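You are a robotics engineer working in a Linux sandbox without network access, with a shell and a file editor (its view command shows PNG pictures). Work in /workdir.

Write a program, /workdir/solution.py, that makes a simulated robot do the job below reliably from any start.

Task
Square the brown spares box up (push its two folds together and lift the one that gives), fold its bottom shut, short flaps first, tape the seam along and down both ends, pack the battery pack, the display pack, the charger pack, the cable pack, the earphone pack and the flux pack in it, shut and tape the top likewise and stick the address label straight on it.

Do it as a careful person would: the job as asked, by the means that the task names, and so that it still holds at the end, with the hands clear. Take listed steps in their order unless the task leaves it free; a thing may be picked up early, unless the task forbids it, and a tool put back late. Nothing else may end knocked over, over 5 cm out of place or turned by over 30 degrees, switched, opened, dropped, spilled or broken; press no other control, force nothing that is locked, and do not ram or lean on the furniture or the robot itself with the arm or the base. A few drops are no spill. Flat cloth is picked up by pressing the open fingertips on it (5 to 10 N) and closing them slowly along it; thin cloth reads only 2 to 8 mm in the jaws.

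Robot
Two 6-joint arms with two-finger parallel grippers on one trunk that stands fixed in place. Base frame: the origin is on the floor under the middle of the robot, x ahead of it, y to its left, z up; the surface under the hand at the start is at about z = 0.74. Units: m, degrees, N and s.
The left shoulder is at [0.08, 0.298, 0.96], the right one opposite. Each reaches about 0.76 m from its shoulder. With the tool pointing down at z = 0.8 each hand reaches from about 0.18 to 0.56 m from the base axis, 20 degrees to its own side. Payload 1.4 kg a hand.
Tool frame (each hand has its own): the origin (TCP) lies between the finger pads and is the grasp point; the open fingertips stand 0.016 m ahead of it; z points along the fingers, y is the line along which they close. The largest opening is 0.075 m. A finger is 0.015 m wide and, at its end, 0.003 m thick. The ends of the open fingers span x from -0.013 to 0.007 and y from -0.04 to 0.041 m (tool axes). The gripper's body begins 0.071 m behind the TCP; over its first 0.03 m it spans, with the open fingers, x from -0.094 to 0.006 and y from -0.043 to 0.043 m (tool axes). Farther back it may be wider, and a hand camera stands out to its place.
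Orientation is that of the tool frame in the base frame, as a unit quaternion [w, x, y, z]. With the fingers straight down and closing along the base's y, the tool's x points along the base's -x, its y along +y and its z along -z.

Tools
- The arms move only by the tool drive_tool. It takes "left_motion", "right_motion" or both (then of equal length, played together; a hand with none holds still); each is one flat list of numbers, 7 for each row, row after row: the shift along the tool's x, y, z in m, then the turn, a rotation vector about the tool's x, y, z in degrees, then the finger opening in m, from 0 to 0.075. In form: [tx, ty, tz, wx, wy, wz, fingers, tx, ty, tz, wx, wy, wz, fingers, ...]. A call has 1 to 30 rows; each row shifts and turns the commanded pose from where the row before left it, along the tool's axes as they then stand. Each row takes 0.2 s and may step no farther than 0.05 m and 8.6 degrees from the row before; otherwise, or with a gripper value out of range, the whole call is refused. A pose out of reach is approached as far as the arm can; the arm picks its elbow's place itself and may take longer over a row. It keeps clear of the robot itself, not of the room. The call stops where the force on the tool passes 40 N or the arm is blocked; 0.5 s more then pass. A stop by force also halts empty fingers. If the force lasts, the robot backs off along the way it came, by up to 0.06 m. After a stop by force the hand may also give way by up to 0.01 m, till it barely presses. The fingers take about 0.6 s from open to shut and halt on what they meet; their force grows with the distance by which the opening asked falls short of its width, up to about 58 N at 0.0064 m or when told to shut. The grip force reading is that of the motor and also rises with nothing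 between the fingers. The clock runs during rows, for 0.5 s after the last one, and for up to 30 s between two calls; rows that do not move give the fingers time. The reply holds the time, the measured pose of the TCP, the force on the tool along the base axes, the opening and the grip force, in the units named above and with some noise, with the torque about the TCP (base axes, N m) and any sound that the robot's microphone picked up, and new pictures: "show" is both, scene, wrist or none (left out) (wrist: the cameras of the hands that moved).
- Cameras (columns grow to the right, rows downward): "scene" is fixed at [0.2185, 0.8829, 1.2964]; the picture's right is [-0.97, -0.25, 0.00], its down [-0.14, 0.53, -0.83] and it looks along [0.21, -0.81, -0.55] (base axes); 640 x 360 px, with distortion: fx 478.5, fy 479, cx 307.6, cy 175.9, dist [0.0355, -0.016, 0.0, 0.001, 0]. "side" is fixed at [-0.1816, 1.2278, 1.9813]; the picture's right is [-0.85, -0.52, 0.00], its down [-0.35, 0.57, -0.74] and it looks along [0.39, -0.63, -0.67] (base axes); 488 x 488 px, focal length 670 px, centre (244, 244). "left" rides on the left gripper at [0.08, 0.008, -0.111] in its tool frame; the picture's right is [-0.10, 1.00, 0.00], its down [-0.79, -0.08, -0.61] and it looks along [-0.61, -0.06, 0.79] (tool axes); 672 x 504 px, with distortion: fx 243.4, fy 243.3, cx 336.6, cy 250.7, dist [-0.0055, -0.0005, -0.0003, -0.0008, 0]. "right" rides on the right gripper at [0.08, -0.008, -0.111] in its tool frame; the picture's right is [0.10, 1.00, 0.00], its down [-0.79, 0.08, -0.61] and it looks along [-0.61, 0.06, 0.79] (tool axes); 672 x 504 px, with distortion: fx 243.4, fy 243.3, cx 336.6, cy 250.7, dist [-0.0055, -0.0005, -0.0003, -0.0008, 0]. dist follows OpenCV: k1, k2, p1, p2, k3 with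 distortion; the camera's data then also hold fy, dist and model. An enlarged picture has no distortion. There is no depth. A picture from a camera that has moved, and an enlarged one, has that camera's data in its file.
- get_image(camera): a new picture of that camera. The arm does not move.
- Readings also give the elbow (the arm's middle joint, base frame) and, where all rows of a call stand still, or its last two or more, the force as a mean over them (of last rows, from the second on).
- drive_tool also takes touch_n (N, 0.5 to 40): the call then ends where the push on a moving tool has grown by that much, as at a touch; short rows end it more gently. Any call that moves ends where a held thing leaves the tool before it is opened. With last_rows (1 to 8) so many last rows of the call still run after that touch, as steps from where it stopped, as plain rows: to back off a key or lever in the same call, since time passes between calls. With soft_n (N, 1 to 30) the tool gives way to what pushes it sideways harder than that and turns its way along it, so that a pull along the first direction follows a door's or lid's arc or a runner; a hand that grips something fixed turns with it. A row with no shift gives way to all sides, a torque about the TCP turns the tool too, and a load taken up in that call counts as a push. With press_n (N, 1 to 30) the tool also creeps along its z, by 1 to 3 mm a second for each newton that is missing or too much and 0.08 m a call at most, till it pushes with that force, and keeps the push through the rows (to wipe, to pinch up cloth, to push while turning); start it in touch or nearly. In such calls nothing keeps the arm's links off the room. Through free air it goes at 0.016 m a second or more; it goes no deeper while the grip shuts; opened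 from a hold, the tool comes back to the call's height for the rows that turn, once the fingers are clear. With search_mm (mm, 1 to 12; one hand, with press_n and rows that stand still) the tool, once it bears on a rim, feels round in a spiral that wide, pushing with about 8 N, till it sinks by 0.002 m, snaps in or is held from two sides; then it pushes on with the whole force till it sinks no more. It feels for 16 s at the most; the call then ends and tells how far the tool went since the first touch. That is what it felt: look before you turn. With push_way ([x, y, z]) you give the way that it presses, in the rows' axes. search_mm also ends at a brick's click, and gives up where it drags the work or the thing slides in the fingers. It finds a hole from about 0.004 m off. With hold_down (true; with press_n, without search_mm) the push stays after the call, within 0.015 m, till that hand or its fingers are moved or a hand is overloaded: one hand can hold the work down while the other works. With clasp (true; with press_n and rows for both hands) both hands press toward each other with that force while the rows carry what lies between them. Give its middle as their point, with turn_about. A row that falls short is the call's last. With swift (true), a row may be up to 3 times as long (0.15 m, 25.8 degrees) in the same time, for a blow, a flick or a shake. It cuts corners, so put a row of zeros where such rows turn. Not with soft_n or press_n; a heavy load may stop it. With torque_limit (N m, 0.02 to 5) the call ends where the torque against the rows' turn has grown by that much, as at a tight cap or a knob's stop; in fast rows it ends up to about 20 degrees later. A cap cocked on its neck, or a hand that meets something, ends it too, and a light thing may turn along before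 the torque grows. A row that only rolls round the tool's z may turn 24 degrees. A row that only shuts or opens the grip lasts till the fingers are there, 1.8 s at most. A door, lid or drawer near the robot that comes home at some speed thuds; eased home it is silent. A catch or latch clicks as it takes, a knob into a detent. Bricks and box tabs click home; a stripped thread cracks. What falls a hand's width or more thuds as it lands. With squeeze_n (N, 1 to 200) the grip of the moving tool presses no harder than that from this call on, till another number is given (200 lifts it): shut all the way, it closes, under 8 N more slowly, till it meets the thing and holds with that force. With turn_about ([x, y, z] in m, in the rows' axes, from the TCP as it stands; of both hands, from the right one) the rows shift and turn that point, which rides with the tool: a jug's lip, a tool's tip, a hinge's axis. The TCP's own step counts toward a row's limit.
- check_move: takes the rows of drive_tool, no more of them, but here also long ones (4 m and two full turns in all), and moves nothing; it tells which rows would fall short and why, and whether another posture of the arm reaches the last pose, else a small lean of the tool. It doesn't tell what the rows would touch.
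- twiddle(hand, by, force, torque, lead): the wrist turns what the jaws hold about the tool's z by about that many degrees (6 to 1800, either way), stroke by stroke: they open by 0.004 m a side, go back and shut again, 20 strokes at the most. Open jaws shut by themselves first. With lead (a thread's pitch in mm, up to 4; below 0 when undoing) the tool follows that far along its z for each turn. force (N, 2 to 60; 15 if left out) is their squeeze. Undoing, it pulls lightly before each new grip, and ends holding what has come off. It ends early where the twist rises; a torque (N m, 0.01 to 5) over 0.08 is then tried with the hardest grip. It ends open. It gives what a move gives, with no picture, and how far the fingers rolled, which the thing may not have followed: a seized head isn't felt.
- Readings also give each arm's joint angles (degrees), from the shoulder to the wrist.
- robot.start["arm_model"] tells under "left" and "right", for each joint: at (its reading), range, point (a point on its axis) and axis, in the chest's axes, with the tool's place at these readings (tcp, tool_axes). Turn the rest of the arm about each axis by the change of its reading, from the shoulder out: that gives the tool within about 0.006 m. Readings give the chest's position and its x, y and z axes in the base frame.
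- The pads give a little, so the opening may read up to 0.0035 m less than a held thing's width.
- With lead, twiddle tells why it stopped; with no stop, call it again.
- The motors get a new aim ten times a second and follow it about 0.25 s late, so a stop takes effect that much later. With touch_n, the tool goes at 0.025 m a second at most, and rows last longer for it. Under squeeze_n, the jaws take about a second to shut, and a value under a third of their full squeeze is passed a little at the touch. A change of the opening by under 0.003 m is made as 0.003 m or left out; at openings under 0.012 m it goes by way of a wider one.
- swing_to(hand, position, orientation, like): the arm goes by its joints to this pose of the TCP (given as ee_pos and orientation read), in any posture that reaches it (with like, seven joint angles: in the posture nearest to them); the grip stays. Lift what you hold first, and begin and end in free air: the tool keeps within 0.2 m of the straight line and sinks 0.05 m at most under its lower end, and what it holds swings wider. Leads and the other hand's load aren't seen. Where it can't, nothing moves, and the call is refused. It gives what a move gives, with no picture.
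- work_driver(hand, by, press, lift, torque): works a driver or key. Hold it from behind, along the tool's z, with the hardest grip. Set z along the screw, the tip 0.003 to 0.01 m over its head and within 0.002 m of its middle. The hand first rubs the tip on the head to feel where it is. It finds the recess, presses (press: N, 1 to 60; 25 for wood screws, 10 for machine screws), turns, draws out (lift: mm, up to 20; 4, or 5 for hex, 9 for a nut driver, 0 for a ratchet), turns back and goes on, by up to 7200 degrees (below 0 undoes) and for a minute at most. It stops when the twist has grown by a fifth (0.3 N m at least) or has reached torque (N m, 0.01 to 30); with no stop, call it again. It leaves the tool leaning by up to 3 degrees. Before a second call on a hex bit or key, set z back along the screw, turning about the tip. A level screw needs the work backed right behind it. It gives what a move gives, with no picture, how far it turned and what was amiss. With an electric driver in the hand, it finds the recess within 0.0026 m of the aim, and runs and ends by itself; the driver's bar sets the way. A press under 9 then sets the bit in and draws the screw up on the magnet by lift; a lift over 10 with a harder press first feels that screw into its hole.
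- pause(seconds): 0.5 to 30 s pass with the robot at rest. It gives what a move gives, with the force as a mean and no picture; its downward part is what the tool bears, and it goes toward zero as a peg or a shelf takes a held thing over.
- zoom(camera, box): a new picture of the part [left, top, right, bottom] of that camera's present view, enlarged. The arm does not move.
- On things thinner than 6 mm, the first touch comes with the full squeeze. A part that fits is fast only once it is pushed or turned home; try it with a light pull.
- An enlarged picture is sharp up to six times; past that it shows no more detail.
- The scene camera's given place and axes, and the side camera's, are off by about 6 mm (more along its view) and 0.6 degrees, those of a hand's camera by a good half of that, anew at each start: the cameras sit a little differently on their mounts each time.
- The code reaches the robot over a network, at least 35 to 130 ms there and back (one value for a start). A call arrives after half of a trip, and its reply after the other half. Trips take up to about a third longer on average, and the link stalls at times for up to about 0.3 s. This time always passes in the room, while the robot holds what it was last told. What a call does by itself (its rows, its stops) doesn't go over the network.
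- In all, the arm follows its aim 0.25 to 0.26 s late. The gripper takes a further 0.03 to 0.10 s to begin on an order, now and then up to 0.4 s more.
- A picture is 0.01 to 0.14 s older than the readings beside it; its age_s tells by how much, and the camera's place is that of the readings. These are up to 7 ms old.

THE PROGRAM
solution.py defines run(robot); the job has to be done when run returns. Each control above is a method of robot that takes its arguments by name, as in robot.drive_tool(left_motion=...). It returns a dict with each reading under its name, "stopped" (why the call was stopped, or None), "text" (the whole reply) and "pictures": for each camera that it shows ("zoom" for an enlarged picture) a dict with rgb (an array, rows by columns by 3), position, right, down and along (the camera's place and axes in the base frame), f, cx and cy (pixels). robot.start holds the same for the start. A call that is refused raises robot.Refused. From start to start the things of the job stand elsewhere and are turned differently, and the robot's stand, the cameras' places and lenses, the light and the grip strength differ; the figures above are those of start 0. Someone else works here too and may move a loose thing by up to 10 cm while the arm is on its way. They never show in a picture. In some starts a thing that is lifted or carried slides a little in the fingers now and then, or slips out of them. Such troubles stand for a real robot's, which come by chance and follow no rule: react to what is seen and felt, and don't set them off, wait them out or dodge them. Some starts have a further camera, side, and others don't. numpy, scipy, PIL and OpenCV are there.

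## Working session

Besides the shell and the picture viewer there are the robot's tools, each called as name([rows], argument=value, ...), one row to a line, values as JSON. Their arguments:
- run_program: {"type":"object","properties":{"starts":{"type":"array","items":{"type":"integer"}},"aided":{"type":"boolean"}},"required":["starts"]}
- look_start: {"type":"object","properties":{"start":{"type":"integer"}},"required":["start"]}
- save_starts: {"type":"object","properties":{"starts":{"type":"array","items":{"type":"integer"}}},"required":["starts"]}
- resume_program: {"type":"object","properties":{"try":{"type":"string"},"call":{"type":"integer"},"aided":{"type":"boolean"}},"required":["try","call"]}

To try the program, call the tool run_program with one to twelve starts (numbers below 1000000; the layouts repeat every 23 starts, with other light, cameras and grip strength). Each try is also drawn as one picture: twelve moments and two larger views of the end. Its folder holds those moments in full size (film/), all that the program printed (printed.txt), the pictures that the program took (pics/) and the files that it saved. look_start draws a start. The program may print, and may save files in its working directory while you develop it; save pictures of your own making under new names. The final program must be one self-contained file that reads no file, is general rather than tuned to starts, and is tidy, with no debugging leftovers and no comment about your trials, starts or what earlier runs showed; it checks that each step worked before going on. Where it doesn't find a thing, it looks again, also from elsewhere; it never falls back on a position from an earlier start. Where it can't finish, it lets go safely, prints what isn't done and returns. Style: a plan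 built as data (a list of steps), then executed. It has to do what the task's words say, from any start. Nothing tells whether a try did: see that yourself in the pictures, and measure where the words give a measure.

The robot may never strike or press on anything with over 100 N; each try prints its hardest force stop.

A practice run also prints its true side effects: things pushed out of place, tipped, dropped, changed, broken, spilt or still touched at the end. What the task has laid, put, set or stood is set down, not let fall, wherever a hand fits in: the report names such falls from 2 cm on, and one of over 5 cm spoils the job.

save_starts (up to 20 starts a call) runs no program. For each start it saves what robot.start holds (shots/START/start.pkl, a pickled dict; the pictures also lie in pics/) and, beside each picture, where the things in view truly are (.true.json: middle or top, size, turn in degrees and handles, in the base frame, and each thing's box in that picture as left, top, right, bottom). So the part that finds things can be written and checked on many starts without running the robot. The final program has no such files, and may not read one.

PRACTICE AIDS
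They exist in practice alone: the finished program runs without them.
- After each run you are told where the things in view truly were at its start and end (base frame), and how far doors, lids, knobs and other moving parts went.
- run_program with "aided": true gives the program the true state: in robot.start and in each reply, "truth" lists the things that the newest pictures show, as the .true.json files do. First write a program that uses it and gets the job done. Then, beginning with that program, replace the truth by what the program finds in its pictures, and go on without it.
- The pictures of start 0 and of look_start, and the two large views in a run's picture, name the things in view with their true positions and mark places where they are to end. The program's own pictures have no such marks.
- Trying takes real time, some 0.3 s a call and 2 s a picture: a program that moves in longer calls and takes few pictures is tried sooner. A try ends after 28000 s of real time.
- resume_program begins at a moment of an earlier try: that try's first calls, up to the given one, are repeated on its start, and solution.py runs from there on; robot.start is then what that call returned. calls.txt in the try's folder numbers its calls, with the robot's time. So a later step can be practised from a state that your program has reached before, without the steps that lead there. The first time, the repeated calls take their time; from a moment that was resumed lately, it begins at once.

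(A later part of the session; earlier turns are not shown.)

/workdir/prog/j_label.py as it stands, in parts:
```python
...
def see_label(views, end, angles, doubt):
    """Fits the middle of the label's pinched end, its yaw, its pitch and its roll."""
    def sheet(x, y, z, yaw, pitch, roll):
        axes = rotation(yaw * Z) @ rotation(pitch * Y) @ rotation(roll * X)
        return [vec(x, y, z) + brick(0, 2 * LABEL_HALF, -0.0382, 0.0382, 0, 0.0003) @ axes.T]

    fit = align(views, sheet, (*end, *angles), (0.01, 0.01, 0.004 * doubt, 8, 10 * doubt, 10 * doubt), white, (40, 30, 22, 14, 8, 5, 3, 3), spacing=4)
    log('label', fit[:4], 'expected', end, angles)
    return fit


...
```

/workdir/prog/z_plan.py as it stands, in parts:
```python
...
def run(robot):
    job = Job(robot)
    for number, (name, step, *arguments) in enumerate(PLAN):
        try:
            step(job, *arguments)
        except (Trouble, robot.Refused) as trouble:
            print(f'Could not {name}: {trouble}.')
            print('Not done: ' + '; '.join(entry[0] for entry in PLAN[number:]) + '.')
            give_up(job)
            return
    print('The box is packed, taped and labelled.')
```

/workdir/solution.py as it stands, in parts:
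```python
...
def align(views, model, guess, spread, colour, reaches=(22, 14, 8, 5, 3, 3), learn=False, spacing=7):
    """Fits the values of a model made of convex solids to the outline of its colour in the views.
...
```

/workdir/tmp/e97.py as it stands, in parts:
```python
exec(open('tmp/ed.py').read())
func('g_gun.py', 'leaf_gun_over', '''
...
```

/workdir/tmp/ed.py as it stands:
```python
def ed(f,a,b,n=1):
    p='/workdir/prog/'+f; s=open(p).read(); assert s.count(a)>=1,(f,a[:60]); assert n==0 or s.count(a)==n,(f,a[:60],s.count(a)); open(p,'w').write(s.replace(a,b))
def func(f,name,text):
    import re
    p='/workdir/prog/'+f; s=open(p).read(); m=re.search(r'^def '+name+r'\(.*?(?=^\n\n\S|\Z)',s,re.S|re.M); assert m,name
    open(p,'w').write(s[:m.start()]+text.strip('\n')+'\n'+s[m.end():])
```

```bash
cd /workdir && sed -n '1054,1466p' solution.py
```

```text
# ---------------------------------------------------------------- squaring the box up

FOLD = (LENGTH + WIDTH) / 2
STILTS, UPRIGHT = TABLE + FLAP + HALF, TABLE + CARD / 2 + HALF
CROSSWISE, FOR_TAPE, FOR_LABEL = (0.41, 0.02, -80), (0.455, -0.01, -31), (0.41, 0.02, -95)


def flat_place(job):
    """Where the flat box is best opened: well on the table, with room for a finger beside the tape gun."""
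    taken = footprint(placed(GUN_OUTLINE, *job.gun))
    for y in np.arange(-0.01, 0.15, 0.005):
        pose = vec(max(0.405, job.edge + 0.1), y, -87)
        if not (taken & footprint(placed([brick(-FOLD, FOLD, -0.125, 0.125, 0, 0), brick(0, FOLD + 0.03, -0.04, 0.04, 0, 0)], *pose), 0.012)).any():
            break
    return pose


def work_zone(job):
    """The part of the table that the box and the hands need."""
    target = flat_place(job)
    swept = [solid for pose in np.linspace(job.box[:3], target, 6)[1:] for solid in lying_tube(*pose, 2)]
    return footprint(swept, 0.008) | (range_from(level(target, 0) - (FOLD + 0.02) * heading(target[2])) < 0.065) | (GRID[..., 1] < 0.23)


def make_room(job):
    clear_zone(job, work_zone(job))


def locate_lying(job, shear=2):
    """Measures the place, yaw and shear of the box while it lies on a long wall."""
    views, guess = [], vec(*job.box[:3], shear)
    for attempt in range(3):
        corners = lying_tube(*guess).reshape(-1, 3)[::7]
        for _ in range(1 + attempt):
            views += job.look({arm: corners if attempt == 0 else patch(0.2, 0.66, -0.26, 0.3) for arm in job.arms}, views)
        if attempt:
            guess[:3] = find_shape(plan_view(views, brown, TABLE + 0.008), lying_tube(0, 0, 0, 2), range(-150, 30, 4))[0]
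        fits = [align(views, lying_tube, guess + vec(0, 0, 0, more), (0.02, 0.02, 5, 15), brown, (40, 30, 22, 14, 8, 5, 3, 3))
                for more in ((0,) if shear == 2 else (0, -20, 20, 2 - shear))]
        fit = max(fits, key=lambda fit: fit.share)
        if fit.share > 0.6:
            job.box = fit.values
            return job.box
    raise Trouble('the box is not to be seen')


def slide_flat(job):
    """Slides the flat box to its place with a fingertip of each hand, aiming past it since the fingers give."""
    target = flat_place(job)
    for attempt in range(8):
        pose = locate_lying(job)[:3]
        change = target - pose
        if norm(change[:2]) < 0.012 + 0.002 * attempt and abs(change[2]) < 4 + attempt:
            return
        change *= min(1, 40 / max(abs(change[2]), 1))
        change += np.clip(0.6 * change, (-0.008, -0.008, -4), (0.008, 0.008, 4))
        paths = {arm: [] for arm in job.arms}
        for k in np.linspace(0, 1, int(norm(change[:2]) / 0.012 + abs(change[2]) / 5) + 3):
            for arm in job.arms:
                out = heading(90 * arm.side + (k - 0.5) * change[2])
                place = level(pose + k * change, TABLE + 0.009) + 0.095 * out
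                paths[arm].append(Goal(place, arm.lean(place, 0.25 * X - Z - 0.4 * out, -X), 0))
        if job.hover({arm: path[0] for arm, path in paths.items()}) and job.body.move({arm: raised(path[0], 0.015) for arm, path in paths.items()}):
            slide(job.body, paths, 5 + attempt / 2)
            job.box[:3] = pose + change
        job.rise(*job.arms)
    raise Trouble('the flat box does not slide')


def folds(job):
    """The box's left fold and its hinge on the table, and the ways along and across it."""
    x, y, yaw, shear = job.box
    u = heading(yaw)
    middle = vec(x, y, TABLE + CARD) - WIDTH / 2 * cos(shear) * u
    return middle - LENGTH / 2 * u, middle + LENGTH / 2 * u, u, cross(Z, u)


def stop_at_fold(fold, u, v):
    """The left fingertip as a stop at the left fold."""
    return Goal(level(fold, TABLE) - 0.004 * u, frame(sin(42) * u - cos(42) * Z + 0.1 * v, -v), 0)


def shifted(goal, by, **changes):
    return goal._replace(place=goal.place + by, **changes)


def touch_down(job, goals):
    """Brings fingertips down on the table, and tells how high it is to each of them."""
    job.hover(goals)
    job.body.move({arm: raised(goal, 0.015) for arm, goal in goals.items()})
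    job.body.move({arm: raised(goal, -0.004) for arm, goal in goals.items()}, 0.005)
    return [np.clip(arm.at()[2] - TABLE, -0.005, 0.005) for arm in goals]


def crack(job):
    """Pushes the two folds together and lifts the right one as it gives, till the end walls are upright."""
    body, left, right = job.body, job.left, job.right
    fold, hinge, u, v = folds(job)
    stop, push = stop_at_fold(fold, u, v), Goal(level(hinge, TABLE) + (WIDTH + 0.005) * u, frame(0.08 * v - Z, -v), 0)
    ground = touch_down(job, {left: shifted(stop, -0.014 * u), right: shifted(push, 0.014 * u)})
    stop, push = raised(stop, ground[0]), raised(push, ground[1] + 0.003)
    body.move({left: shifted(stop, 0.002 * Z - 0.014 * u), right: shifted(push, 0.001 * Z + 0.014 * u)}, rows=2)
    body.move({left: raised(stop, 0.001), right: push}, 0.005)

    def squeeze(angle, force, rows=2):
        place = hinge + (WIDTH + 0.003) * (cos(angle) * u + sin(angle) * Z) + (ground[1] - 0.004) * Z
        way = unit(place - stop.place)
        return body.move({left: stop._replace(force=force * (way @ u) * u - (4 + 0.3 * force) * Z),
                          right: Goal(place, right.lean(place, 0.08 * v - Z, -v, 2), 0, 0.4 * Z - force * way)}, rows=rows)

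    squeeze(1, 6)
    squeeze(12, 6, 4)
    span = norm(right.at() - left.at())
    for force in (12, 16, 19, 22, 25, 28, 31, 31):
        squeeze(np.interp(force, (12, 22), (14, 22)), force, 3)
        given = norm(right.at() - left.at()) < span + 0.0013 - 0.00056 * force
        if given:
            break
    extra, angle = 0, 12
    for _ in range(16 * given):
        reach = right.at() - (left.at() - stop.place) @ u * u - hinge
        last, angle = angle, atan(reach[2] + 0.004, reach @ u)
        if angle > 92 or angle < 10:
            break
        extra = np.clip(extra + 0.15 * (10 - (angle - last)), -3, 8)
        squeeze(angle + 10, np.interp(angle, (14, 25, 60, 95), (force, 0.6 * force, 6, 5)) + extra)
    body.pause(3)
    for back in np.arange(angle - 10, 35, -12) if given else (3,):
        squeeze(back, np.interp(back, (3, 30, 60, 90), (3, -6, 0, 2)))
    body.move({left: shifted(stop, 0.004 * Z - 0.01 * u), right: right.goal()._replace(place=right.at() + 0.03 * u)})
    body.move({left: shifted(stop, 0.05 * Z - 0.04 * u)})
    job.rise(left, right)
    job.box[:2] += (WIDTH / 2 * (cos(45) - 1) * u)[:2]
    job.box[3] = 45


def overbend(job, most):
    """Takes the raised fold between two fingers and bends the walls past square, since they spring back."""
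    body, left, right = job.body, job.left, job.right
    fold, hinge, u, v = folds(job)

    def notch(angle, force=0, slope=None, off=0):
        tilt = np.interp(angle, (0, 90, 145), (45, 40, 22))
        corner = hinge + WIDTH * (cos(angle) * u + sin(angle) * Z) + 0.0035 * (u + Z)
        upper = corner - 0.033 * (cos(tilt) + sin(tilt) / np.tan(np.radians(max(angle, 90 - tilt)))) * u
        place, way = upper + 0.0165 * (cos(tilt) * u - sin(tilt) * Z), unit(corner - fold)
        way = way if slope is None else cos(slope) * u + sin(slope) * Z
        return Goal(place + off * way, right.lean(place, 0.15 * v - cos(tilt) * Z - sin(tilt) * u, -v), 0.03, -force * way)

    stop, start = stop_at_fold(fold, u, v), job.box[3]
    job.hover({right: notch(start, off=0.05)})
    stop = raised(stop, touch_down(job, {left: shifted(stop, -0.014 * u)})[0])
    body.move({left: shifted(stop, 0.002 * Z - 0.014 * u), right: notch(start, off=0.04)}, rows=2)
    body.move({left: raised(stop, 0.001), right: notch(start, off=0.012)}, 0.008)
    body.move({left: stop._replace(force=-5 * Z), right: notch(start, 2)}, 0.006)
    angles = np.arange(start, 108, 4)
    body.play({left: [stop._replace(force=3 * u - 7 * Z)] * len(angles), right: [notch(angle, 4.5) for angle in angles]})
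    body.move({right: notch(108, 7, 62)}, rows=2)
    body.move({left: shifted(stop, 0.003 * Z - 0.005 * u)})
    body.move({left: shifted(stop, 0.1 * Z - 0.15 * u)}, 0.025)
    body.play({right: [notch(angle, 6, 62) for angle in np.linspace(108, most, 12)]})
    body.pause(9)
    body.play({right: [notch(angle, np.interp(angle, (90, most), (0, 4)), 62) for angle in np.linspace(most, 88, 12)]
               + [notch(88, off=off) for off in (0.02, 0.04)]})
    job.rise(left, right)
    job.box[:2] += (WIDTH / 2 * (cos(90) - cos(start)) * u)[:2]
    job.box[3] = 90


def square_up(job):
    most = 140
    for _ in range(6):
        if job.box[3] < 25:
            job.floor = LOW_CLEAR
            slide_flat(job)
            job.floor = 0.92
            crack(job)
        else:
            overbend(job, most)
            most += 4
        if locate_lying(job, job.box[3])[3] > 84:
            return
    raise Trouble('the box does not stay square')


def clasp(job, middle, yaw, gap=0.0, force=0.0):
    """Goals for the two shut hands against the end walls."""
    u, goals = heading(yaw), {}
    for arm in job.arms:
        inward = arm.side * u
        place = middle - (LENGTH / 2 + CARD + gap) * inward
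        goals[arm] = Goal(place, arm.lean(place, 0.68 * inward - 0.7 * Z + 0.22 * cross(Z, u), cross(u, Z)), 0, force * inward)
    return goals


def take_between(job, middle, yaw, force):
    job.hover(clasp(job, middle, yaw, 0.035))
    job.body.move(clasp(job, middle, yaw, 0.014))
    job.body.move(clasp(job, middle, yaw), 0.005)
    job.body.move(clasp(job, middle, yaw, 0, force), rows=3)


def let_go(job, middle, yaw):
    job.body.move(clasp(job, middle, yaw, 0.004), rows=2)
    job.body.move(clasp(job, middle, yaw, 0.035), 0.012)
    job.rise(*job.arms)


def raising(job, target, dip, along, swing, rows):
    """Goals for a hand that takes the upper flap at the near end and tips the box up onto its far end at the target.

    The hand begins dipped so far below level, so far along the flap's edge, and swung so far in the flap's plane.
    """
    goals = []
    for k in np.linspace(0, 1, rows):
        pitch, pose = dip + (88 - dip) * k, job.box[:3] + (target - job.box[:3]) * min(k / 0.7, 1)
        u, v = heading(pose[2]), heading(pose[2] + 90)
        height = (2 * HALF + FLAP) * sin(90 * k) + (WIDTH + 1.5 * CARD) * cos(90 * k) + np.interp(k, (0, 0.15, 0.7, 1), (0, 0.025, 0.02, 0.011))
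        hinge, inward = level(pose, TABLE + height) + along * u + (k * (HALF + WIDTH / 2) - HALF) * v, cos(pitch) * v - sin(pitch) * Z
        axes = frame(cos(swing) * inward + sin(swing) * u, -u)
        if not goals:
            goals = [Goal(hinge - FLAP * v + 0.016 * cross(u, inward) + depth * inward, axes, 0.06) for depth in (-0.018, 0.032)]
        goals.append(Goal(hinge - 0.05 * inward + 0.008 * (1 - k) * v, axes, 0))
    return goals


def plan_raising(job):
    """The place and the goals for tipping the box up, with the flattest hand that the left arm can manage."""
    ways = product((0.06, 0.1, 0.14), (27, 34, 41, 48), (0, 0.03, -0.03, 0.06, -0.06), range(-10, 41, 10))
    for y, *grasp in sorted(ways, key=lambda way: 200 * way[0] + way[1] + 150 * abs(way[2]) + abs(way[3]) / 10):
        target = vec(max(job.edge + 0.1, 0.37), y, -80)
        if all(job.left.margin(goal) > 3 for goal in raising(job, target, *grasp, 4)):
            return target, raising(job, target, *grasp, 22)
    raise Trouble('the flap of the box is out of reach')


def stand_up(job):
    """Pinches the upper bottom flap and tips the open box up by it."""
    body, left = job.body, job.left
    for _ in range(4):
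        target, (before, inside, *path) = plan_raising(job)
        job.park(job.right)
        job.rise(left)
        left.opening = before.opening
        if body.swing({left: left.solve(raised(before, 0.06))}, 0.92) and body.reach(left, before) < 0.01 and body.reach(left, inside) < 0.01:
            for k, opening in ((0.3, 0.045), (0.6, 0.03), (0.9, 0.016), (1, 0)):
                body.play({left: [shifted(inside, k * (path[0].place - inside.place), opening=opening)]})
            if body.play({left: path}):
                job.box[:3], job.middle = target, STILTS
        job.floor = 1.0
        body.grip(left, 0.05)
        body.move({left: shifted(left.goal(), -0.035 * left.axes[:, 2])}, 0.015)
        job.rise(left)
        left.opening = 0
        locate_box(job, (STILTS if job.middle is None else None, job.flaps))
        if job.middle == STILTS:
            return
        if job.box[3] < 84:
            square_up(job)
    raise Trouble('the box does not stand up')


def locate_box(job, *others):
    """Measures the place, yaw and shear of the squared box. The others are ways (middle, flaps) in which it may also stand."""
    views, stances = [], ((job.middle, job.flaps), *others)
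    for attempt in range(4):
        corners, guesses = np.concatenate(job.box_outline())[::7], [job.box] * len(stances)
        for _ in range(2):
            views += job.look({arm: corners if attempt < 2 else patch(0.2, 0.7, -0.3, 0.3) for arm in job.arms}, views)
        if attempt:
            image = plan_view(views, brown, TABLE) * plan_view(views, brown, TABLE + 0.09) * (range_from(job.box) < 0.35)
            yaws = job.box[2] + np.arange(-5, 6) * 8 if attempt == 1 else range(-140, 40, 8)
            guesses = [vec(*find_shape(image, [np.concatenate(box_shape(*stance, 0, 0, 0, 90))], yaws)[0], 90) for stance in stances]
        fits = [(align(views, partial(box_shape, *stance), guess, (0.02, 0.02, 8, 8), brown, (40, 30, 22, 14, 8, 5, 3, 3)), stance)
                for stance, guess in zip(stances, guesses)]
        fit, stance = max(fits, key=lambda pair: pair[0].share)
        if fit.share > 0.6:
            job.box, (job.middle, job.flaps) = fit.values, stance
            return job.box
    raise Trouble('the box is not to be seen')


# ---------------------------------------------------------------- folding the flaps

def rim(job, height=0.0):
    """The middle of the box's upper end, and the ways along and across it."""
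    u = heading(job.box[2])
    return level(job.box, job.middle + HALF + height), u, cross(Z, u)


def site(job, x, y, yaw):
    """The pose nearest to this one at which the box stands well on the table and clear of what is behind."""
    behind = GRID[job.fixed & (job.depth > 0.2) & (np.abs(GRID[..., 1] - y) < 0.12), 0].min(initial=1)
    half = (LENGTH * abs(cos(yaw)) + WIDTH * abs(sin(yaw))) / 2
    return vec(min(max(x, job.edge + max(half - 0.01, 0.115)), behind - half - 0.015), y, yaw)


def shove(job, x, y, yaw):
    """Slides the standing box between two fingertips till it is at about this pose."""
    target = site(job, x, y, yaw)
    for _ in range(4):
        pose = job.box[:3]
        change = target - pose
        if norm(change[:2]) < 0.018 and abs(change[2]) < 5:
            return
        height = job.middle + 0.008
        take_between(job, level(pose, height), pose[2], 5)
        stages = [clasp(job, level(pose + k * change, height), pose[2] + k * change[2], 0, 5)
                  for k in np.linspace(0, 1, int(norm(change[:2]) / 0.01 + abs(change[2]) / 4) + 3)]
        job.body.play({arm: [stage[arm] for stage in stages + stages[-1:]] for arm in job.arms})
        let_go(job, level(target, height), target[2])
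        job.box[:3] = target
        locate_box(job)
    raise Trouble('the box does not go to its place')


def bend_short_flaps(job):
    """Bends both short flaps well past level, since they spring back, and draws the fingers out. Tells how far they went."""
    body = job.body
    middle, u, v = rim(job, -CARD)

    def fingers(angle, radius, force=0.0, gap=0.0):
        goals, tilt = {}, np.interp(angle, (90, 150), (18, 12))
        for arm in job.arms:
            out = -arm.side * u
            place = middle + (LENGTH / 2 + gap - radius * sin(angle)) * out + radius * cos(angle) * Z - 0.009 * v
            goals[arm] = Goal(place, arm.lean(place, 0.25 * v - cos(tilt) * Z - sin(tilt) * out, sin(10) * out - cos(10) * v, 4), 0,
                              -force * (cos(angle) * out + sin(angle) * Z))
        return goals

    def sweep(stages):
        stages = [fingers(*stage) for stage in stages]
        body.play({arm: [stage[arm] for stage in stages] for arm in job.arms})

    def bent():
        return min(atan(LENGTH / 2 + (arm.at() - middle) @ u * arm.side, arm.at()[2] - middle[2]) for arm in job.arms)

    job.hover(fingers(0, 0.1, gap=0.03))
    body.move(fingers(0, 0.055, gap=0.02), 0.02)
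    for angles in np.split(np.linspace(7.5, 142.5, 18), 3):
        sweep((angle, np.interp(angle, (0, 60, 150), (0.055, 0.052, 0.044)), np.interp(angle, (0, 30), (2, 7))) for angle in angles)
    for force in (8.5, 10, 12):
        if bent() < 144:
            sweep([(142.5, 0.045, force)] * 2)
    body.pause(10 if bent() > 125 else 1)
    reached = bent()
    sweep([(145, 0.048, 3), (137, 0.053, 1), (130, 0.058)])
    sweep([(120, 0.064), (110, 0.068), (100, 0.068), (85, 0.068), (60, 0.06), (30, 0.06)])
    body.move(fingers(0, 0.1, gap=0.03))
    return reached


def fold_short_flaps(job):
    for _ in range(3):
        reached = bend_short_flaps(job)
        job.flaps[[1, 3]] = 90
        locate_box(job)
        if reached > 132:
            return
    raise Trouble('a short flap does not stay down')


def fold_long_flap(job, out, pusher, push, slope, backer, back):
    """Bends one long flap down to level while the other hand backs the opposite wall."""
    body, radius = job.body, 0.055
    middle, u, _ = rim(job, 0.001)
    back = back._replace(place=middle - (WIDTH / 2 + 0.002) * out - 0.012 * Z)
    angles = np.arange(-30, 120)
    gaps = 0.002 + (FLAP - radius) * np.tan(np.radians(np.maximum(slope - angles, 0)))
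    angle, more, drift, aside, brace = -6, 1.5, 0, np.zeros(2), np.zeros(3)
    for _ in range(40):
        aim = min(angle + 12, 93)
        along, normal = cos(aim) * Z - sin(aim) * out, cos(aim) * out + sin(aim) * Z
        force = aside @ (along, u) - (more + np.interp(aim, (0, 10, 50), (0, 2, 6))) * normal
        place = middle + (WIDTH / 2 + drift) * out + radius * along + np.interp(aim, angles, gaps) * normal
        body.play({pusher: [push._replace(place=place, force=force)], backer: [back._replace(force=brace - 0.85 * (force @ out) * out)]})
        miss = back.place - backer.at(back.point)
        drift, brace = np.clip(-miss @ out, -0.02, 0.02), np.clip(brace + 0.4 * backer.force_for(miss, back.point), -3, 3)
        reach = pusher.at(push.point) - middle - (WIDTH / 2 + drift) * out
        last, angle = angle, np.interp(atan(-reach @ out, reach[2]), angles - atan(gaps, radius), angles)
        short = np.hypot(radius, np.interp(angle, angles, gaps)) - np.hypot(reach @ out, reach[2])
        needed = pusher.force_for(short * (cos(angle) * Z - sin(angle) * out) - (reach @ u) * u, push.point)
        aside = np.clip(aside + 0.6 * needed @ np.column_stack([along, u]), (-4, -3), (4, 3))
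        more = np.clip(more + 0.12 * (8 - (angle - last)), -3, 8)
        if angle > 80 and angle - last < 1.5:
            break
    body.pause(3)
    push = push._replace(place=pusher.at(push.point))
    body.move({pusher: push, backer: shifted(back, -0.02 * out)}, rows=2)
    body.move({pusher: raised(push, 0.075)}, 0.015)
    if angle < 80:
        raise Trouble('a long flap does not go down')


def fold_long_flaps(job):
    body, left, right = job.body, job.left, job.right
    middle, u, v = rim(job, 0.001)
    slant, pair = frame(sin(35) * u - cos(35) * Z, -u), vec(-0.01, 0, 0.016)
    near = Goal(middle - 0.095 * v + 0.055 * Z, frame(0.36 * v - Z, -v), 0.06, None, pair)
    far = Goal(middle + 0.095 * v + 0.055 * Z, slant, 0, None, TIP + 0.003 * np.sign(-slant[:, 1] @ v) * Y)
    behind = far._replace(place=middle + 0.09 * v - 0.012 * Z, axes=rotation(-30 * u) @ slant)
    before = near._replace(place=middle - 0.087 * v - 0.012 * Z, axes=frame(0.9 * v - Z, -v))
    job.hover({left: shifted(behind, 0.02 * v), right: shifted(near, -0.01 * v)})
    body.move({left: behind, right: near}, 0.02)
    fold_long_flap(job, -v, right, near, 18, left, behind)
    body.move({left: far, right: shifted(before, 0.072 * Z - 0.018 * v)})
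    body.move({right: before}, 0.02)
    fold_long_flap(job, v, left, far, 10, right, before)
    job.rise(left, right)
    job.flaps[[0, 2]] = 50
    locate_box(job)
```

```bash
cd /workdir && python3 - <<'EOF'
exec(open('tmp/ed.py').read())
import inspect
print(inspect.signature(ed))
s=open('prog/j_label.py').read()
a="""    fit = align(views, sheet, (*end, *angles), (0.01, 0.01, 0.004 * doubt, 8, 10 * doubt, 10 * doubt), white, (40, 30, 22, 14, 8, 5, 3, 3), spacing=4)
    log('label', fit[:4], 'expected', end, angles)
    return fit
"""
b="""    return align(views, sheet, (*end, *angles), (0.01, 0.01, 0.004 * doubt, 8, 10 * doubt, 10 * doubt), white, (40, 30, 22, 14, 8, 5, 3, 3), spacing=4)
"""
assert a in s
open('prog/j_label.py','w').write(s.replace(a,b))
s=open('prog/z_plan.py').read()
a="except (Trouble, robot.Refused) as trouble:"
assert a in s
open('prog/z_plan.py','w').write(s.replace(a,"except (Trouble, robot.Refused, ValueError, LookupError, cv2.error) as trouble:"))
EOF
./final.py; wc -l solution.py; tail -14 solution.py; cp solution.py tmp/final_v2.py
```

```text
(f, a, b, n=1)
undefined set()
unused set()
attrs never read set()
2191 lines; over 140: 19 over 120: 93
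2191 solution.py
    job.park(*job.arms)


def run(robot):
    job = Job(robot)
    for number, (name, step, *arguments) in enumerate(PLAN):
        try:
            step(job, *arguments)
        except (Trouble, robot.Refused, ValueError, LookupError, cv2.error) as trouble:
            print(f'Could not {name}: {trouble}.')
            print('Not done: ' + '; '.join(entry[0] for entry in PLAN[number:]) + '.')
            give_up(job)
            return
    print('The box is packed, taped and labelled.')
```

run_program(starts=[115,116,117,118,119,120,121,122,123,124,125,126])

```text
start 115: the program ran to its end; ended at 1708 s after 1118 calls; force stops 0; side effects: none; picture: runs/104_start115/film.png
truly, at the start (base frame, m): brown spares box middle [0.38, 0.088, 0.742], turned -88.0 degrees; battery pack middle [0.638, 0.177, 0.751], turned 23.0 degrees; brown spares box inside top [0.337, 0.086, 0.818], turned -88.0 degrees; display pack middle [0.36, 0.274, 0.752], turned -154.0 degrees; charger pack middle [0.541, 0.328, 0.758], turned 38.0 degrees; cable pack middle [0.631, 0.374, 0.754], turned -170.0 degrees; earphone pack middle [0.352, 0.425, 0.755], turned 172.0 degrees; flux pack middle [0.45, 0.366, 0.756], turned -152.0 degrees; address label middle [0.606, -0.405, 0.815], turned -83.0 degrees; brown spares box back bottom flap middle [0.3, -0.066, 0.751], turned to 0.0 degrees (shut 90.0, open 0.0); brown spares box back wall middle [0.386, -0.062, 0.751], turned to 178.0 degrees (shut 90.0, open 0.0); brown spares box front bottom flap middle [0.293, 0.084, 0.742], turned to 0.0 degrees (shut 90.0, open 0.0); brown spares box left bottom flap middle [0.296, 0.119, 0.748], turned to 0.0 degrees (shut 90.0, open 0.0); brown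 spares box left wall middle [0.378, 0.123, 0.748], turned to 2.0 degrees (shut 90.0, open 0.0); brown spares box back top flap middle [0.472, -0.058, 0.751], turned to 0.0 degrees (shut 90.0, open 0.0); brown spares box front top flap middle [0.466, 0.091, 0.742], turned to 0.0 degrees (shut 90.0, open 0.0)
truly, at the end (base frame, m): brown spares box middle [0.488, 0.02, 0.79], turned -92.0 degrees; battery pack middle [0.447, -0.049, 0.758], turned -93.0 degrees; brown spares box inside top [0.411, 0.023, 0.748], turned -92.0 degrees; display pack middle [0.449, 0.022, 0.756], turned 89.0 degrees; charger pack middle [0.368, 0.031, 0.761], turned 88.0 degrees; cable pack middle [0.441, 0.024, 0.782], turned 88.0 degrees; earphone pack middle [0.362, -0.043, 0.762], turned 87.0 degrees; flux pack middle [0.359, 0.03, 0.795], turned 178.0 degrees; address label middle [0.435, 0.019, 0.84], turned -1.0 degrees; brown spares box left top flap middle [0.415, 0.096, 0.832], turned to 93.3 degrees (shut 90.0, open 0.0); brown spares box left wall middle [0.416, 0.134, 0.79], turned to 89.0 degrees (shut 90.0, open 0.0); brown spares box right top flap middle [0.408, -0.051, 0.834], turned to 90.0 degrees (shut 90.0, open 0.0); brown spares box right wall middle [0.407, -0.089, 0.79], turned to 89.0 degrees (shut 90.0, open 0.0); red tape gun middle [0.467, -0.237, 0.769], turned -1.0 degrees; brown spares box back top flap middle [0.372, 0.023, 0.838], turned to 90.2 degrees (shut 90.0, open 0.0); brown spares box back wall middle [0.334, 0.024, 0.79], turned to 91.0 degrees (shut 90.0, open 0.0)
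truly, parts that move: brown spares box back bottom flap turns from 90 (shut) to 0 (open) degrees: 0 at the start, -17.9 to 90.5 on the way, 90 at the end; brown spares box back wall turns from 90 (shut) to 0 (open) degrees: 178 at the start, 45 to 178 on the way, 91 at the end; brown spares box front bottom flap turns from 90 (shut) to 0 (open) degrees: 0 at the start, -1.6 to 90.4 on the way, 90 at the end; brown spares box left bottom flap turns from 90 (shut) to 0 (open) degrees: 0 at the start, 0 to 154.6 on the way, 90.5 at the end; brown spares box left wall turns from 90 (shut) to 0 (open) degrees: 2 at the start, 2 to 135 on the way, 89 at the end; brown spares box back top flap turns from 90 (shut) to 0 (open) degrees: 0 at the start, -1.1 to 90.5 on the way, 90.2 at the end; brown spares box front top flap turns from 90 (shut) to 0 (open) degrees: 0 at the start, -0.3 to 90.5 on the way, 90.3 at the end; brown spares box right top flap turns from 90 (shut) to 0 (open) degrees: -0 at the start, -0 to 137.7 on the way, 90 at the end
The box is packed, taped and labelled.

start 116: the program ran to its end; ended at 1650 s after 1083 calls; force stops 0; side effects: none; picture: runs/104_start116/film.png
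truly, at the start (base frame, m): brown spares box middle [0.335, 0.049, 0.742], turned -59.0 degrees; battery pack middle [0.255, 0.259, 0.751], turned -80.0 degrees; brown spares box inside top [0.299, 0.027, 0.818], turned -59.0 degrees; display pack middle [0.601, 0.361, 0.752], turned -164.0 degrees; charger pack middle [0.236, 0.429, 0.758], turned 9.0 degrees; cable pack middle [0.5, 0.32, 0.754], turned -74.0 degrees; earphone pack middle [0.471, 0.246, 0.755], turned 88.0 degrees; flux pack middle [0.352, 0.361, 0.756], turned 103.0 degrees; address label middle [0.488, -0.451, 0.815], turned -92.0 degrees; brown spares box front bottom flap middle [0.261, 0.004, 0.742], turned to 0.0 degrees (shut 90.0, open 0.0); brown spares box left bottom flap middle [0.246, 0.036, 0.748], turned to 0.0 degrees (shut 90.0, open 0.0); brown spares box back bottom flap middle [0.339, -0.124, 0.751], turned to 0.0 degrees (shut 90.0, open 0.0); brown spares box left wall middle [0.317, 0.079, 0.748], turned to 2.0 degrees (shut 90.0, open 0.0); brown spares box back wall middle [0.413, -0.079, 0.751], turned to 178.0 degrees (shut 90.0, open 0.0); brown spares box left top flap middle [0.387, 0.121, 0.748], turned to 0.0 degrees (shut 90.0, open 0.0); brown spares box front top flap middle [0.409, 0.093, 0.742], turned to 0.0 degrees (shut 90.0, open 0.0)
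truly, at the end (base frame, m): brown spares box middle [0.482, 0.009, 0.79], turned -94.0 degrees; battery pack middle [0.438, -0.058, 0.758], turned 86.0 degrees; brown spares box inside top [0.405, 0.014, 0.748], turned -94.0 degrees; display pack middle [0.441, 0.009, 0.756], turned 86.0 degrees; charger pack middle [0.363, 0.021, 0.761], turned -93.0 degrees; cable pack middle [0.441, 0.014, 0.782], turned 87.0 degrees; earphone pack middle [0.358, -0.052, 0.762], turned 84.0 degrees; flux pack middle [0.352, 0.023, 0.795], turned 86.0 degrees; address label middle [0.432, 0.012, 0.84], turned -5.0 degrees; brown spares box left top flap middle [0.41, 0.087, 0.832], turned to 93.1 degrees (shut 90.0, open 0.0); brown spares box left wall middle [0.412, 0.125, 0.79], turned to 89.0 degrees (shut 90.0, open 0.0); red tape gun middle [0.454, -0.286, 0.769], turned -6.0 degrees; brown spares box right top flap middle [0.4, -0.06, 0.834], turned to 90.0 degrees (shut 90.0, open 0.0); brown spares box right wall middle [0.398, -0.099, 0.79], turned to 89.0 degrees (shut 90.0, open 0.0); brown spares box back top flap middle [0.366, 0.014, 0.838], turned to 90.2 degrees (shut 90.0, open 0.0); brown spares box back wall middle [0.328, 0.017, 0.79], turned to 91.0 degrees (shut 90.0, open 0.0)
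truly, parts that move: brown spares box front bottom flap turns from 90 (shut) to 0 (open) degrees: 0 at the start, -1 to 90.4 on the way, 90 at the end; brown spares box left bottom flap turns from 90 (shut) to 0 (open) degrees: 0 at the start, 0 to 154.5 on the way, 90.4 at the end; brown spares box back bottom flap turns from 90 (shut) to 0 (open) degrees: 0 at the start, -17.8 to 90.4 on the way, 90 at the end; brown spares box left wall turns from 90 (shut) to 0 (open) degrees: 2 at the start, 2 to 135 on the way, 89 at the end; brown spares box back wall turns from 90 (shut) to 0 (open) degrees: 178 at the start, 45 to 178 on the way, 91 at the end; brown spares box left top flap turns from 90 (shut) to 0 (open) degrees: 0 at the start, 0 to 153.5 on the way, 93.1 at the end; brown spares box front top flap turns from 90 (shut) to 0 (open) degrees: 0 at the start, -0.4 to 90.5 on the way, 90.3 at the end; brown spares box back top flap turns from 90 (shut) to 0 (open) degrees: 0 at the start, -0.9 to 90.5 on the way, 90.2 at the end
The box is packed, taped and labelled.

start 117: the program ran to its end; ended at 1679 s after 1127 calls; force stops 0; side effects: none; picture: runs/104_start117/film.png
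truly, at the start (base frame, m): brown spares box middle [0.46, 0.017, 0.742], turned -59.0 degrees; battery pack middle [0.386, 0.258, 0.751], turned 99.0 degrees; brown spares box inside top [0.424, -0.005, 0.818], turned -59.0 degrees; display pack middle [0.509, 0.286, 0.752], turned 37.0 degrees; charger pack middle [0.491, 0.414, 0.758], turned 90.0 degrees; cable pack middle [0.645, 0.102, 0.754], turned 43.0 degrees; earphone pack middle [0.7, 0.379, 0.755], turned -84.0 degrees; flux pack middle [0.621, 0.218, 0.756], turned -29.0 degrees; address label middle [0.71, -0.429, 0.815], turned -81.0 degrees; brown spares box left bottom flap middle [0.371, 0.005, 0.748], turned to 0.0 degrees (shut 90.0, open 0.0); brown spares box front bottom flap middle [0.386, -0.027, 0.742], turned to 0.0 degrees (shut 90.0, open 0.0); brown spares box back bottom flap middle [0.463, -0.156, 0.751], turned to 0.0 degrees (shut 90.0, open 0.0); brown spares box left wall middle [0.442, 0.047, 0.748], turned to 2.0 degrees (shut 90.0, open 0.0); rubber keypad middle [0.461, 0.675, 0.775], turned -90.0 degrees; red front shell middle [0.485, 0.675, 0.774], turned -90.0 degrees; brown spares box back wall middle [0.537, -0.112, 0.751], turned to 178.0 degrees (shut 90.0, open 0.0)
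truly, at the end (base frame, m): brown spares box middle [0.477, 0.013, 0.79], turned -96.0 degrees; battery pack middle [0.431, -0.057, 0.758], turned -97.0 degrees; brown spares box inside top [0.4, 0.021, 0.748], turned -96.0 degrees; display pack middle [0.439, 0.013, 0.756], turned -95.0 degrees; charger pack middle [0.357, 0.03, 0.761], turned 84.0 degrees; cable pack middle [0.43, 0.019, 0.782], turned -96.0 degrees; earphone pack middle [0.347, -0.043, 0.762], turned -97.0 degrees; flux pack middle [0.348, 0.03, 0.795], turned 85.0 degrees; address label middle [0.425, 0.017, 0.84], turned -7.0 degrees; brown spares box left top flap middle [0.408, 0.093, 0.832], turned to 93.6 degrees (shut 90.0, open 0.0); brown spares box left wall middle [0.411, 0.131, 0.79], turned to 89.0 degrees (shut 90.0, open 0.0); brown spares box right top flap middle [0.392, -0.053, 0.834], turned to 90.0 degrees (shut 90.0, open 0.0); brown spares box right wall middle [0.389, -0.091, 0.79], turned to 89.0 degrees (shut 90.0, open 0.0); brown spares box back top flap middle [0.361, 0.022, 0.838], turned to 90.3 degrees (shut 90.0, open 0.0); red tape gun middle [0.485, -0.351, 0.769], turned 0.0 degrees; brown spares box back wall middle [0.324, 0.026, 0.79], turned to 91.0 degrees (shut 90.0, open 0.0)
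truly, parts that move: brown spares box left bottom flap turns from 90 (shut) to 0 (open) degrees: 0 at the start, 0 to 154.8 on the way, 90.6 at the end; brown spares box front bottom flap turns from 90 (shut) to 0 (open) degrees: 0 at the start, -4 to 90.4 on the way, 90 at the end; brown spares box back bottom flap turns from 90 (shut) to 0 (open) degrees: 0 at the start, -17.2 to 90.5 on the way, 90 at the end; brown spares box left wall turns from 90 (shut) to 0 (open) degrees: 2 at the start, 2 to 135 on the way, 89 at the end; brown spares box back wall turns from 90 (shut) to 0 (open) degrees: 178 at the start, 45 to 178 on the way, 91 at the end; brown spares box back top flap turns from 90 (shut) to 0 (open) degrees: 0 at the start, -1.3 to 90.5 on the way, 90.3 at the end; brown spares box left top flap turns from 90 (shut) to 0 (open) degrees: 0 at the start, 0 to 154.3 on the way, 93.6 at the end; brown spares box right bottom flap turns from 90 (shut) to 0 (open) degrees: -0 at the start, -0.1 to 153.6 on the way, 89.8 at the end
The box is packed, taped and labelled.

start 118: the program ran to its end; ended at 1618 s after 1051 calls; force stops 0; side effects: none; picture: runs/104_start118/film.png
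truly, at the start (base frame, m): brown spares box middle [0.339, 0.038, 0.742], turned -88.0 degrees; battery pack middle [0.455, 0.322, 0.751], turned -152.0 degrees; brown spares box inside top [0.297, 0.037, 0.818], turned -88.0 degrees; display pack middle [0.283, 0.263, 0.752], turned -77.0 degrees; charger pack middle [0.233, 0.391, 0.758], turned 167.0 degrees; cable pack middle [0.542, 0.142, 0.754], turned -8.0 degrees; earphone pack middle [0.355, 0.357, 0.755], turned -95.0 degrees; flux pack middle [0.587, 0.302, 0.756], turned 104.0 degrees; address label middle [0.495, -0.447, 0.815], turned -90.0 degrees; brown spares box front bottom flap middle [0.253, 0.036, 0.742], turned to 0.0 degrees (shut 90.0, open 0.0); brown spares box left bottom flap middle [0.255, 0.071, 0.748], turned to 0.0 degrees (shut 90.0, open 0.0); brown spares box back bottom flap middle [0.257, -0.114, 0.751], turned to 0.0 degrees (shut 90.0, open 0.0); brown spares box left wall middle [0.338, 0.073, 0.748], turned to 2.0 degrees (shut 90.0, open 0.0); brown spares box back wall middle [0.344, -0.112, 0.751], turned to 178.0 degrees (shut 90.0, open 0.0); brown spares box front top flap middle [0.425, 0.041, 0.742], turned to 0.0 degrees (shut 90.0, open 0.0); brown spares box left top flap middle [0.42, 0.076, 0.748], turned to 0.0 degrees (shut 90.0, open 0.0)
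truly, at the end (base frame, m): brown spares box middle [0.477, 0.002, 0.79], turned -98.0 degrees; battery pack middle [0.43, -0.063, 0.758], turned 82.0 degrees; brown spares box inside top [0.401, 0.012, 0.748], turned -98.0 degrees; display pack middle [0.439, 0.005, 0.756], turned 83.0 degrees; charger pack middle [0.362, 0.024, 0.761], turned 82.0 degrees; cable pack middle [0.437, 0.01, 0.782], turned 83.0 degrees; earphone pack middle [0.346, -0.048, 0.762], turned -99.0 degrees; flux pack middle [0.35, 0.024, 0.795], turned -8.0 degrees; address label middle [0.425, 0.007, 0.84], turned -9.0 degrees; red tape gun middle [0.381, -0.301, 0.769], turned 2.0 degrees; brown spares box left top flap middle [0.411, 0.084, 0.832], turned to 93.4 degrees (shut 90.0, open 0.0); brown spares box left wall middle [0.415, 0.122, 0.79], turned to 89.0 degrees (shut 90.0, open 0.0); brown spares box right top flap middle [0.39, -0.062, 0.834], turned to 90.0 degrees (shut 90.0, open 0.0); brown spares box right wall middle [0.386, -0.1, 0.79], turned to 89.0 degrees (shut 90.0, open 0.0); brown spares box back top flap middle [0.362, 0.015, 0.838], turned to 90.2 degrees (shut 90.0, open 0.0); brown spares box back wall middle [0.324, 0.02, 0.79], turned to 91.0 degrees (shut 90.0, open 0.0)
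truly, parts that move: brown spares box front bottom flap turns from 90 (shut) to 0 (open) degrees: 0 at the start, -1.5 to 90.4 on the way, 90 at the end; brown spares box left bottom flap turns from 90 (shut) to 0 (open) degrees: 0 at the start, 0 to 154.6 on the way, 90.5 at the end; brown spares box back bottom flap turns from 90 (shut) to 0 (open) degrees: 0 at the start, -17.8 to 90.4 on the way, 90 at the end; brown spares box left wall turns from 90 (shut) to 0 (open) degrees: 2 at the start, 2 to 135 on the way, 89 at the end; brown spares box back wall turns from 90 (shut) to 0 (open) degrees: 178 at the start, 45 to 178 on the way, 91 at the end; brown spares box front top flap turns from 90 (shut) to 0 (open) degrees: 0 at the start, -0.3 to 90.5 on the way, 90.3 at the end; brown spares box left top flap turns from 90 (shut) to 0 (open) degrees: 0 at the start, 0 to 154 on the way, 93.4 at the end; brown spares box back top flap turns from 90 (shut) to 0 (open) degrees: 0 at the start, -0.7 to 90.4 on the way, 90.2 at the end
The box is packed, taped and labelled.

start 119: the program ran to its end; ended at 1574 s after 1086 calls; force stops 0; side effects: none; picture: runs/104_start119/film.png
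truly, at the start (base frame, m): brown spares box middle [0.382, 0.133, 0.742], turned -104.0 degrees; battery pack middle [0.545, 0.422, 0.751], turned -47.0 degrees; brown spares box inside top [0.341, 0.143, 0.818], turned -104.0 degrees; display pack middle [0.346, 0.518, 0.752], turned -171.0 degrees; charger pack middle [0.456, 0.303, 0.758], turned 53.0 degrees; cable pack middle [0.412, 0.406, 0.754], turned -86.0 degrees; earphone pack middle [0.24, 0.371, 0.755], turned 69.0 degrees; flux pack middle [0.331, 0.329, 0.756], turned -90.0 degrees; address label middle [0.613, -0.255, 0.815], turned -118.0 degrees; brown spares box back bottom flap middle [0.262, 0.007, 0.751], turned to 0.0 degrees (shut 90.0, open 0.0); brown spares box right bottom flap middle [0.258, -0.028, 0.744], turned to -0.0 degrees (shut 90.0, open 0.0); brown spares box back wall middle [0.346, -0.013, 0.751], turned to 178.0 degrees (shut 90.0, open 0.0); brown spares box front bottom flap middle [0.298, 0.153, 0.742], turned to 0.0 degrees (shut 90.0, open 0.0); brown spares box left bottom flap middle [0.31, 0.186, 0.748], turned to 0.0 degrees (shut 90.0, open 0.0); brown spares box left wall middle [0.39, 0.167, 0.748], turned to 2.0 degrees (shut 90.0, open 0.0); brown spares box back top flap middle [0.43, -0.033, 0.751], turned to 0.0 degrees (shut 90.0, open 0.0)
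truly, at the end (base frame, m): brown spares box middle [0.473, 0.016, 0.79], turned -95.0 degrees; battery pack middle [0.426, -0.052, 0.758], turned 83.0 degrees; brown spares box inside top [0.397, 0.022, 0.748], turned -95.0 degrees; display pack middle [0.434, 0.016, 0.756], turned -94.0 degrees; charger pack middle [0.356, 0.032, 0.761], turned 85.0 degrees; cable pack middle [0.431, 0.022, 0.782], turned 86.0 degrees; earphone pack middle [0.345, -0.042, 0.762], turned 85.0 degrees; flux pack middle [0.344, 0.031, 0.795], turned -4.0 degrees; address label middle [0.424, 0.014, 0.84], turned -7.0 degrees; red tape gun middle [0.36, -0.212, 0.769], turned -3.0 degrees; brown spares box left top flap middle [0.403, 0.094, 0.832], turned to 93.2 degrees (shut 90.0, open 0.0); brown spares box left wall middle [0.405, 0.132, 0.79], turned to 88.9 degrees (shut 90.0, open 0.0); brown spares box right top flap middle [0.39, -0.053, 0.834], turned to 90.0 degrees (shut 90.0, open 0.0); brown spares box right wall middle [0.387, -0.091, 0.79], turned to 88.9 degrees (shut 90.0, open 0.0); brown spares box back top flap middle [0.358, 0.022, 0.838], turned to 90.2 degrees (shut 90.0, open 0.0); brown spares box back wall middle [0.32, 0.026, 0.79], turned to 91.1 degrees (shut 90.0, open 0.0)
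truly, parts that move: brown spares box back bottom flap turns from 90 (shut) to 0 (open) degrees: 0 at the start, -17.9 to 90.4 on the way, 90 at the end; brown spares box right bottom flap turns from 90 (shut) to 0 (open) degrees: -0 at the start, -0 to 153.6 on the way, 89.7 at the end; brown spares box back wall turns from 90 (shut) to 0 (open) degrees: 178 at the start, 45 to 178 on the way, 91.1 at the end; brown spares box front bottom flap turns from 90 (shut) to 0 (open) degrees: 0 at the start, 0 to 90.4 on the way, 90 at the end; brown spares box left bottom flap turns from 90 (shut) to 0 (open) degrees: 0 at the start, 0 to 154.3 on the way, 90.3 at the end; brown spares box left wall turns from 90 (shut) to 0 (open) degrees: 2 at the start, 2 to 135 on the way, 88.9 at the end; brown spares box back top flap turns from 90 (shut) to 0 (open) degrees: 0 at the start, -0.7 to 90.4 on the way, 90.2 at the end; brown spares box left top flap turns from 90 (shut) to 0 (open) degrees: 0 at the start, 0 to 153.8 on the way, 93.2 at the end
The box is packed, taped and labelled.

start 120: the program ran to its end; ended at 1600 s after 1072 calls; force stops 0; side effects: none; picture: runs/104_start120/film.png
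truly, at the start (base frame, m): brown spares box middle [0.396, 0.023, 0.742], turned -79.0 degrees; battery pack middle [0.428, 0.411, 0.751], turned 71.0 degrees; brown spares box inside top [0.355, 0.015, 0.818], turned -79.0 degrees; display pack middle [0.687, 0.363, 0.752], turned -155.0 degrees; charger pack middle [0.47, 0.286, 0.758], turned 73.0 degrees; cable pack middle [0.61, 0.091, 0.754], turned -122.0 degrees; earphone pack middle [0.366, 0.2, 0.755], turned -68.0 degrees; flux pack middle [0.662, 0.238, 0.756], turned -99.0 degrees; address label middle [0.593, -0.453, 0.815], turned -92.0 degrees; brown spares box front bottom flap middle [0.312, 0.007, 0.742], turned to 0.0 degrees (shut 90.0, open 0.0); brown spares box left bottom flap middle [0.309, 0.042, 0.748], turned to 0.0 degrees (shut 90.0, open 0.0); brown spares box back bottom flap middle [0.341, -0.14, 0.751], turned to 0.0 degrees (shut 90.0, open 0.0); brown spares box left wall middle [0.39, 0.058, 0.748], turned to 2.0 degrees (shut 90.0, open 0.0); brown spares box back wall middle [0.425, -0.124, 0.751], turned to 178.0 degrees (shut 90.0, open 0.0); brown spares box left top flap middle [0.47, 0.074, 0.748], turned to 0.0 degrees (shut 90.0, open 0.0); brown spares box front top flap middle [0.481, 0.04, 0.742], turned to 0.0 degrees (shut 90.0, open 0.0)
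truly, at the end (base frame, m): brown spares box middle [0.481, 0.007, 0.79], turned -96.0 degrees; battery pack middle [0.435, -0.061, 0.758], turned -96.0 degrees; brown spares box inside top [0.405, 0.015, 0.748], turned -96.0 degrees; display pack middle [0.444, 0.007, 0.756], turned 84.0 degrees; charger pack middle [0.362, 0.025, 0.761], turned 84.0 degrees; cable pack middle [0.434, 0.013, 0.781], turned 85.0 degrees; earphone pack middle [0.354, -0.048, 0.762], turned -96.0 degrees; flux pack middle [0.357, 0.025, 0.795], turned -97.0 degrees; address label middle [0.429, 0.011, 0.84], turned -6.0 degrees; brown spares box left top flap middle [0.413, 0.087, 0.832], turned to 93.3 degrees (shut 90.0, open 0.0); brown spares box left wall middle [0.416, 0.125, 0.79], turned to 89.0 degrees (shut 90.0, open 0.0); brown spares box right top flap middle [0.396, -0.06, 0.834], turned to 90.0 degrees (shut 90.0, open 0.0); brown spares box right wall middle [0.393, -0.098, 0.79], turned to 89.0 degrees (shut 90.0, open 0.0); red tape gun middle [0.475, -0.292, 0.769], turned -9.0 degrees; brown spares box back top flap middle [0.366, 0.016, 0.838], turned to 90.3 degrees (shut 90.0, open 0.0); brown spares box back wall middle [0.328, 0.02, 0.79], turned to 91.0 degrees (shut 90.0, open 0.0)
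truly, parts that move: brown spares box front bottom flap turns from 90 (shut) to 0 (open) degrees: 0 at the start, 0 to 90.4 on the way, 90 at the end; brown spares box left bottom flap turns from 90 (shut) to 0 (open) degrees: 0 at the start, 0 to 154 on the way, 90.2 at the end; brown spares box back bottom flap turns from 90 (shut) to 0 (open) degrees: 0 at the start, -17.9 to 90.5 on the way, 90 at the end; brown spares box left wall turns from 90 (shut) to 0 (open) degrees: 2 at the start, 2 to 135 on the way, 89 at the end; brown spares box back wall turns from 90 (shut) to 0 (open) degrees: 178 at the start, 45 to 178 on the way, 91 at the end; brown spares box left top flap turns from 90 (shut) to 0 (open) degrees: 0 at the start, 0 to 153.8 on the way, 93.3 at the end; brown spares box front top flap turns from 90 (shut) to 0 (open) degrees: 0 at the start, -0.3 to 90.5 on the way, 90.3 at the end; brown spares box back top flap turns from 90 (shut) to 0 (open) degrees: 0 at the start, -0.9 to 90.5 on the way, 90.3 at the end
The box is packed, taped and labelled.

start 121: the program ran to its end; ended at 1026 s after 692 calls; force stops 0; side effects: none; picture: runs/104_start121/film.png
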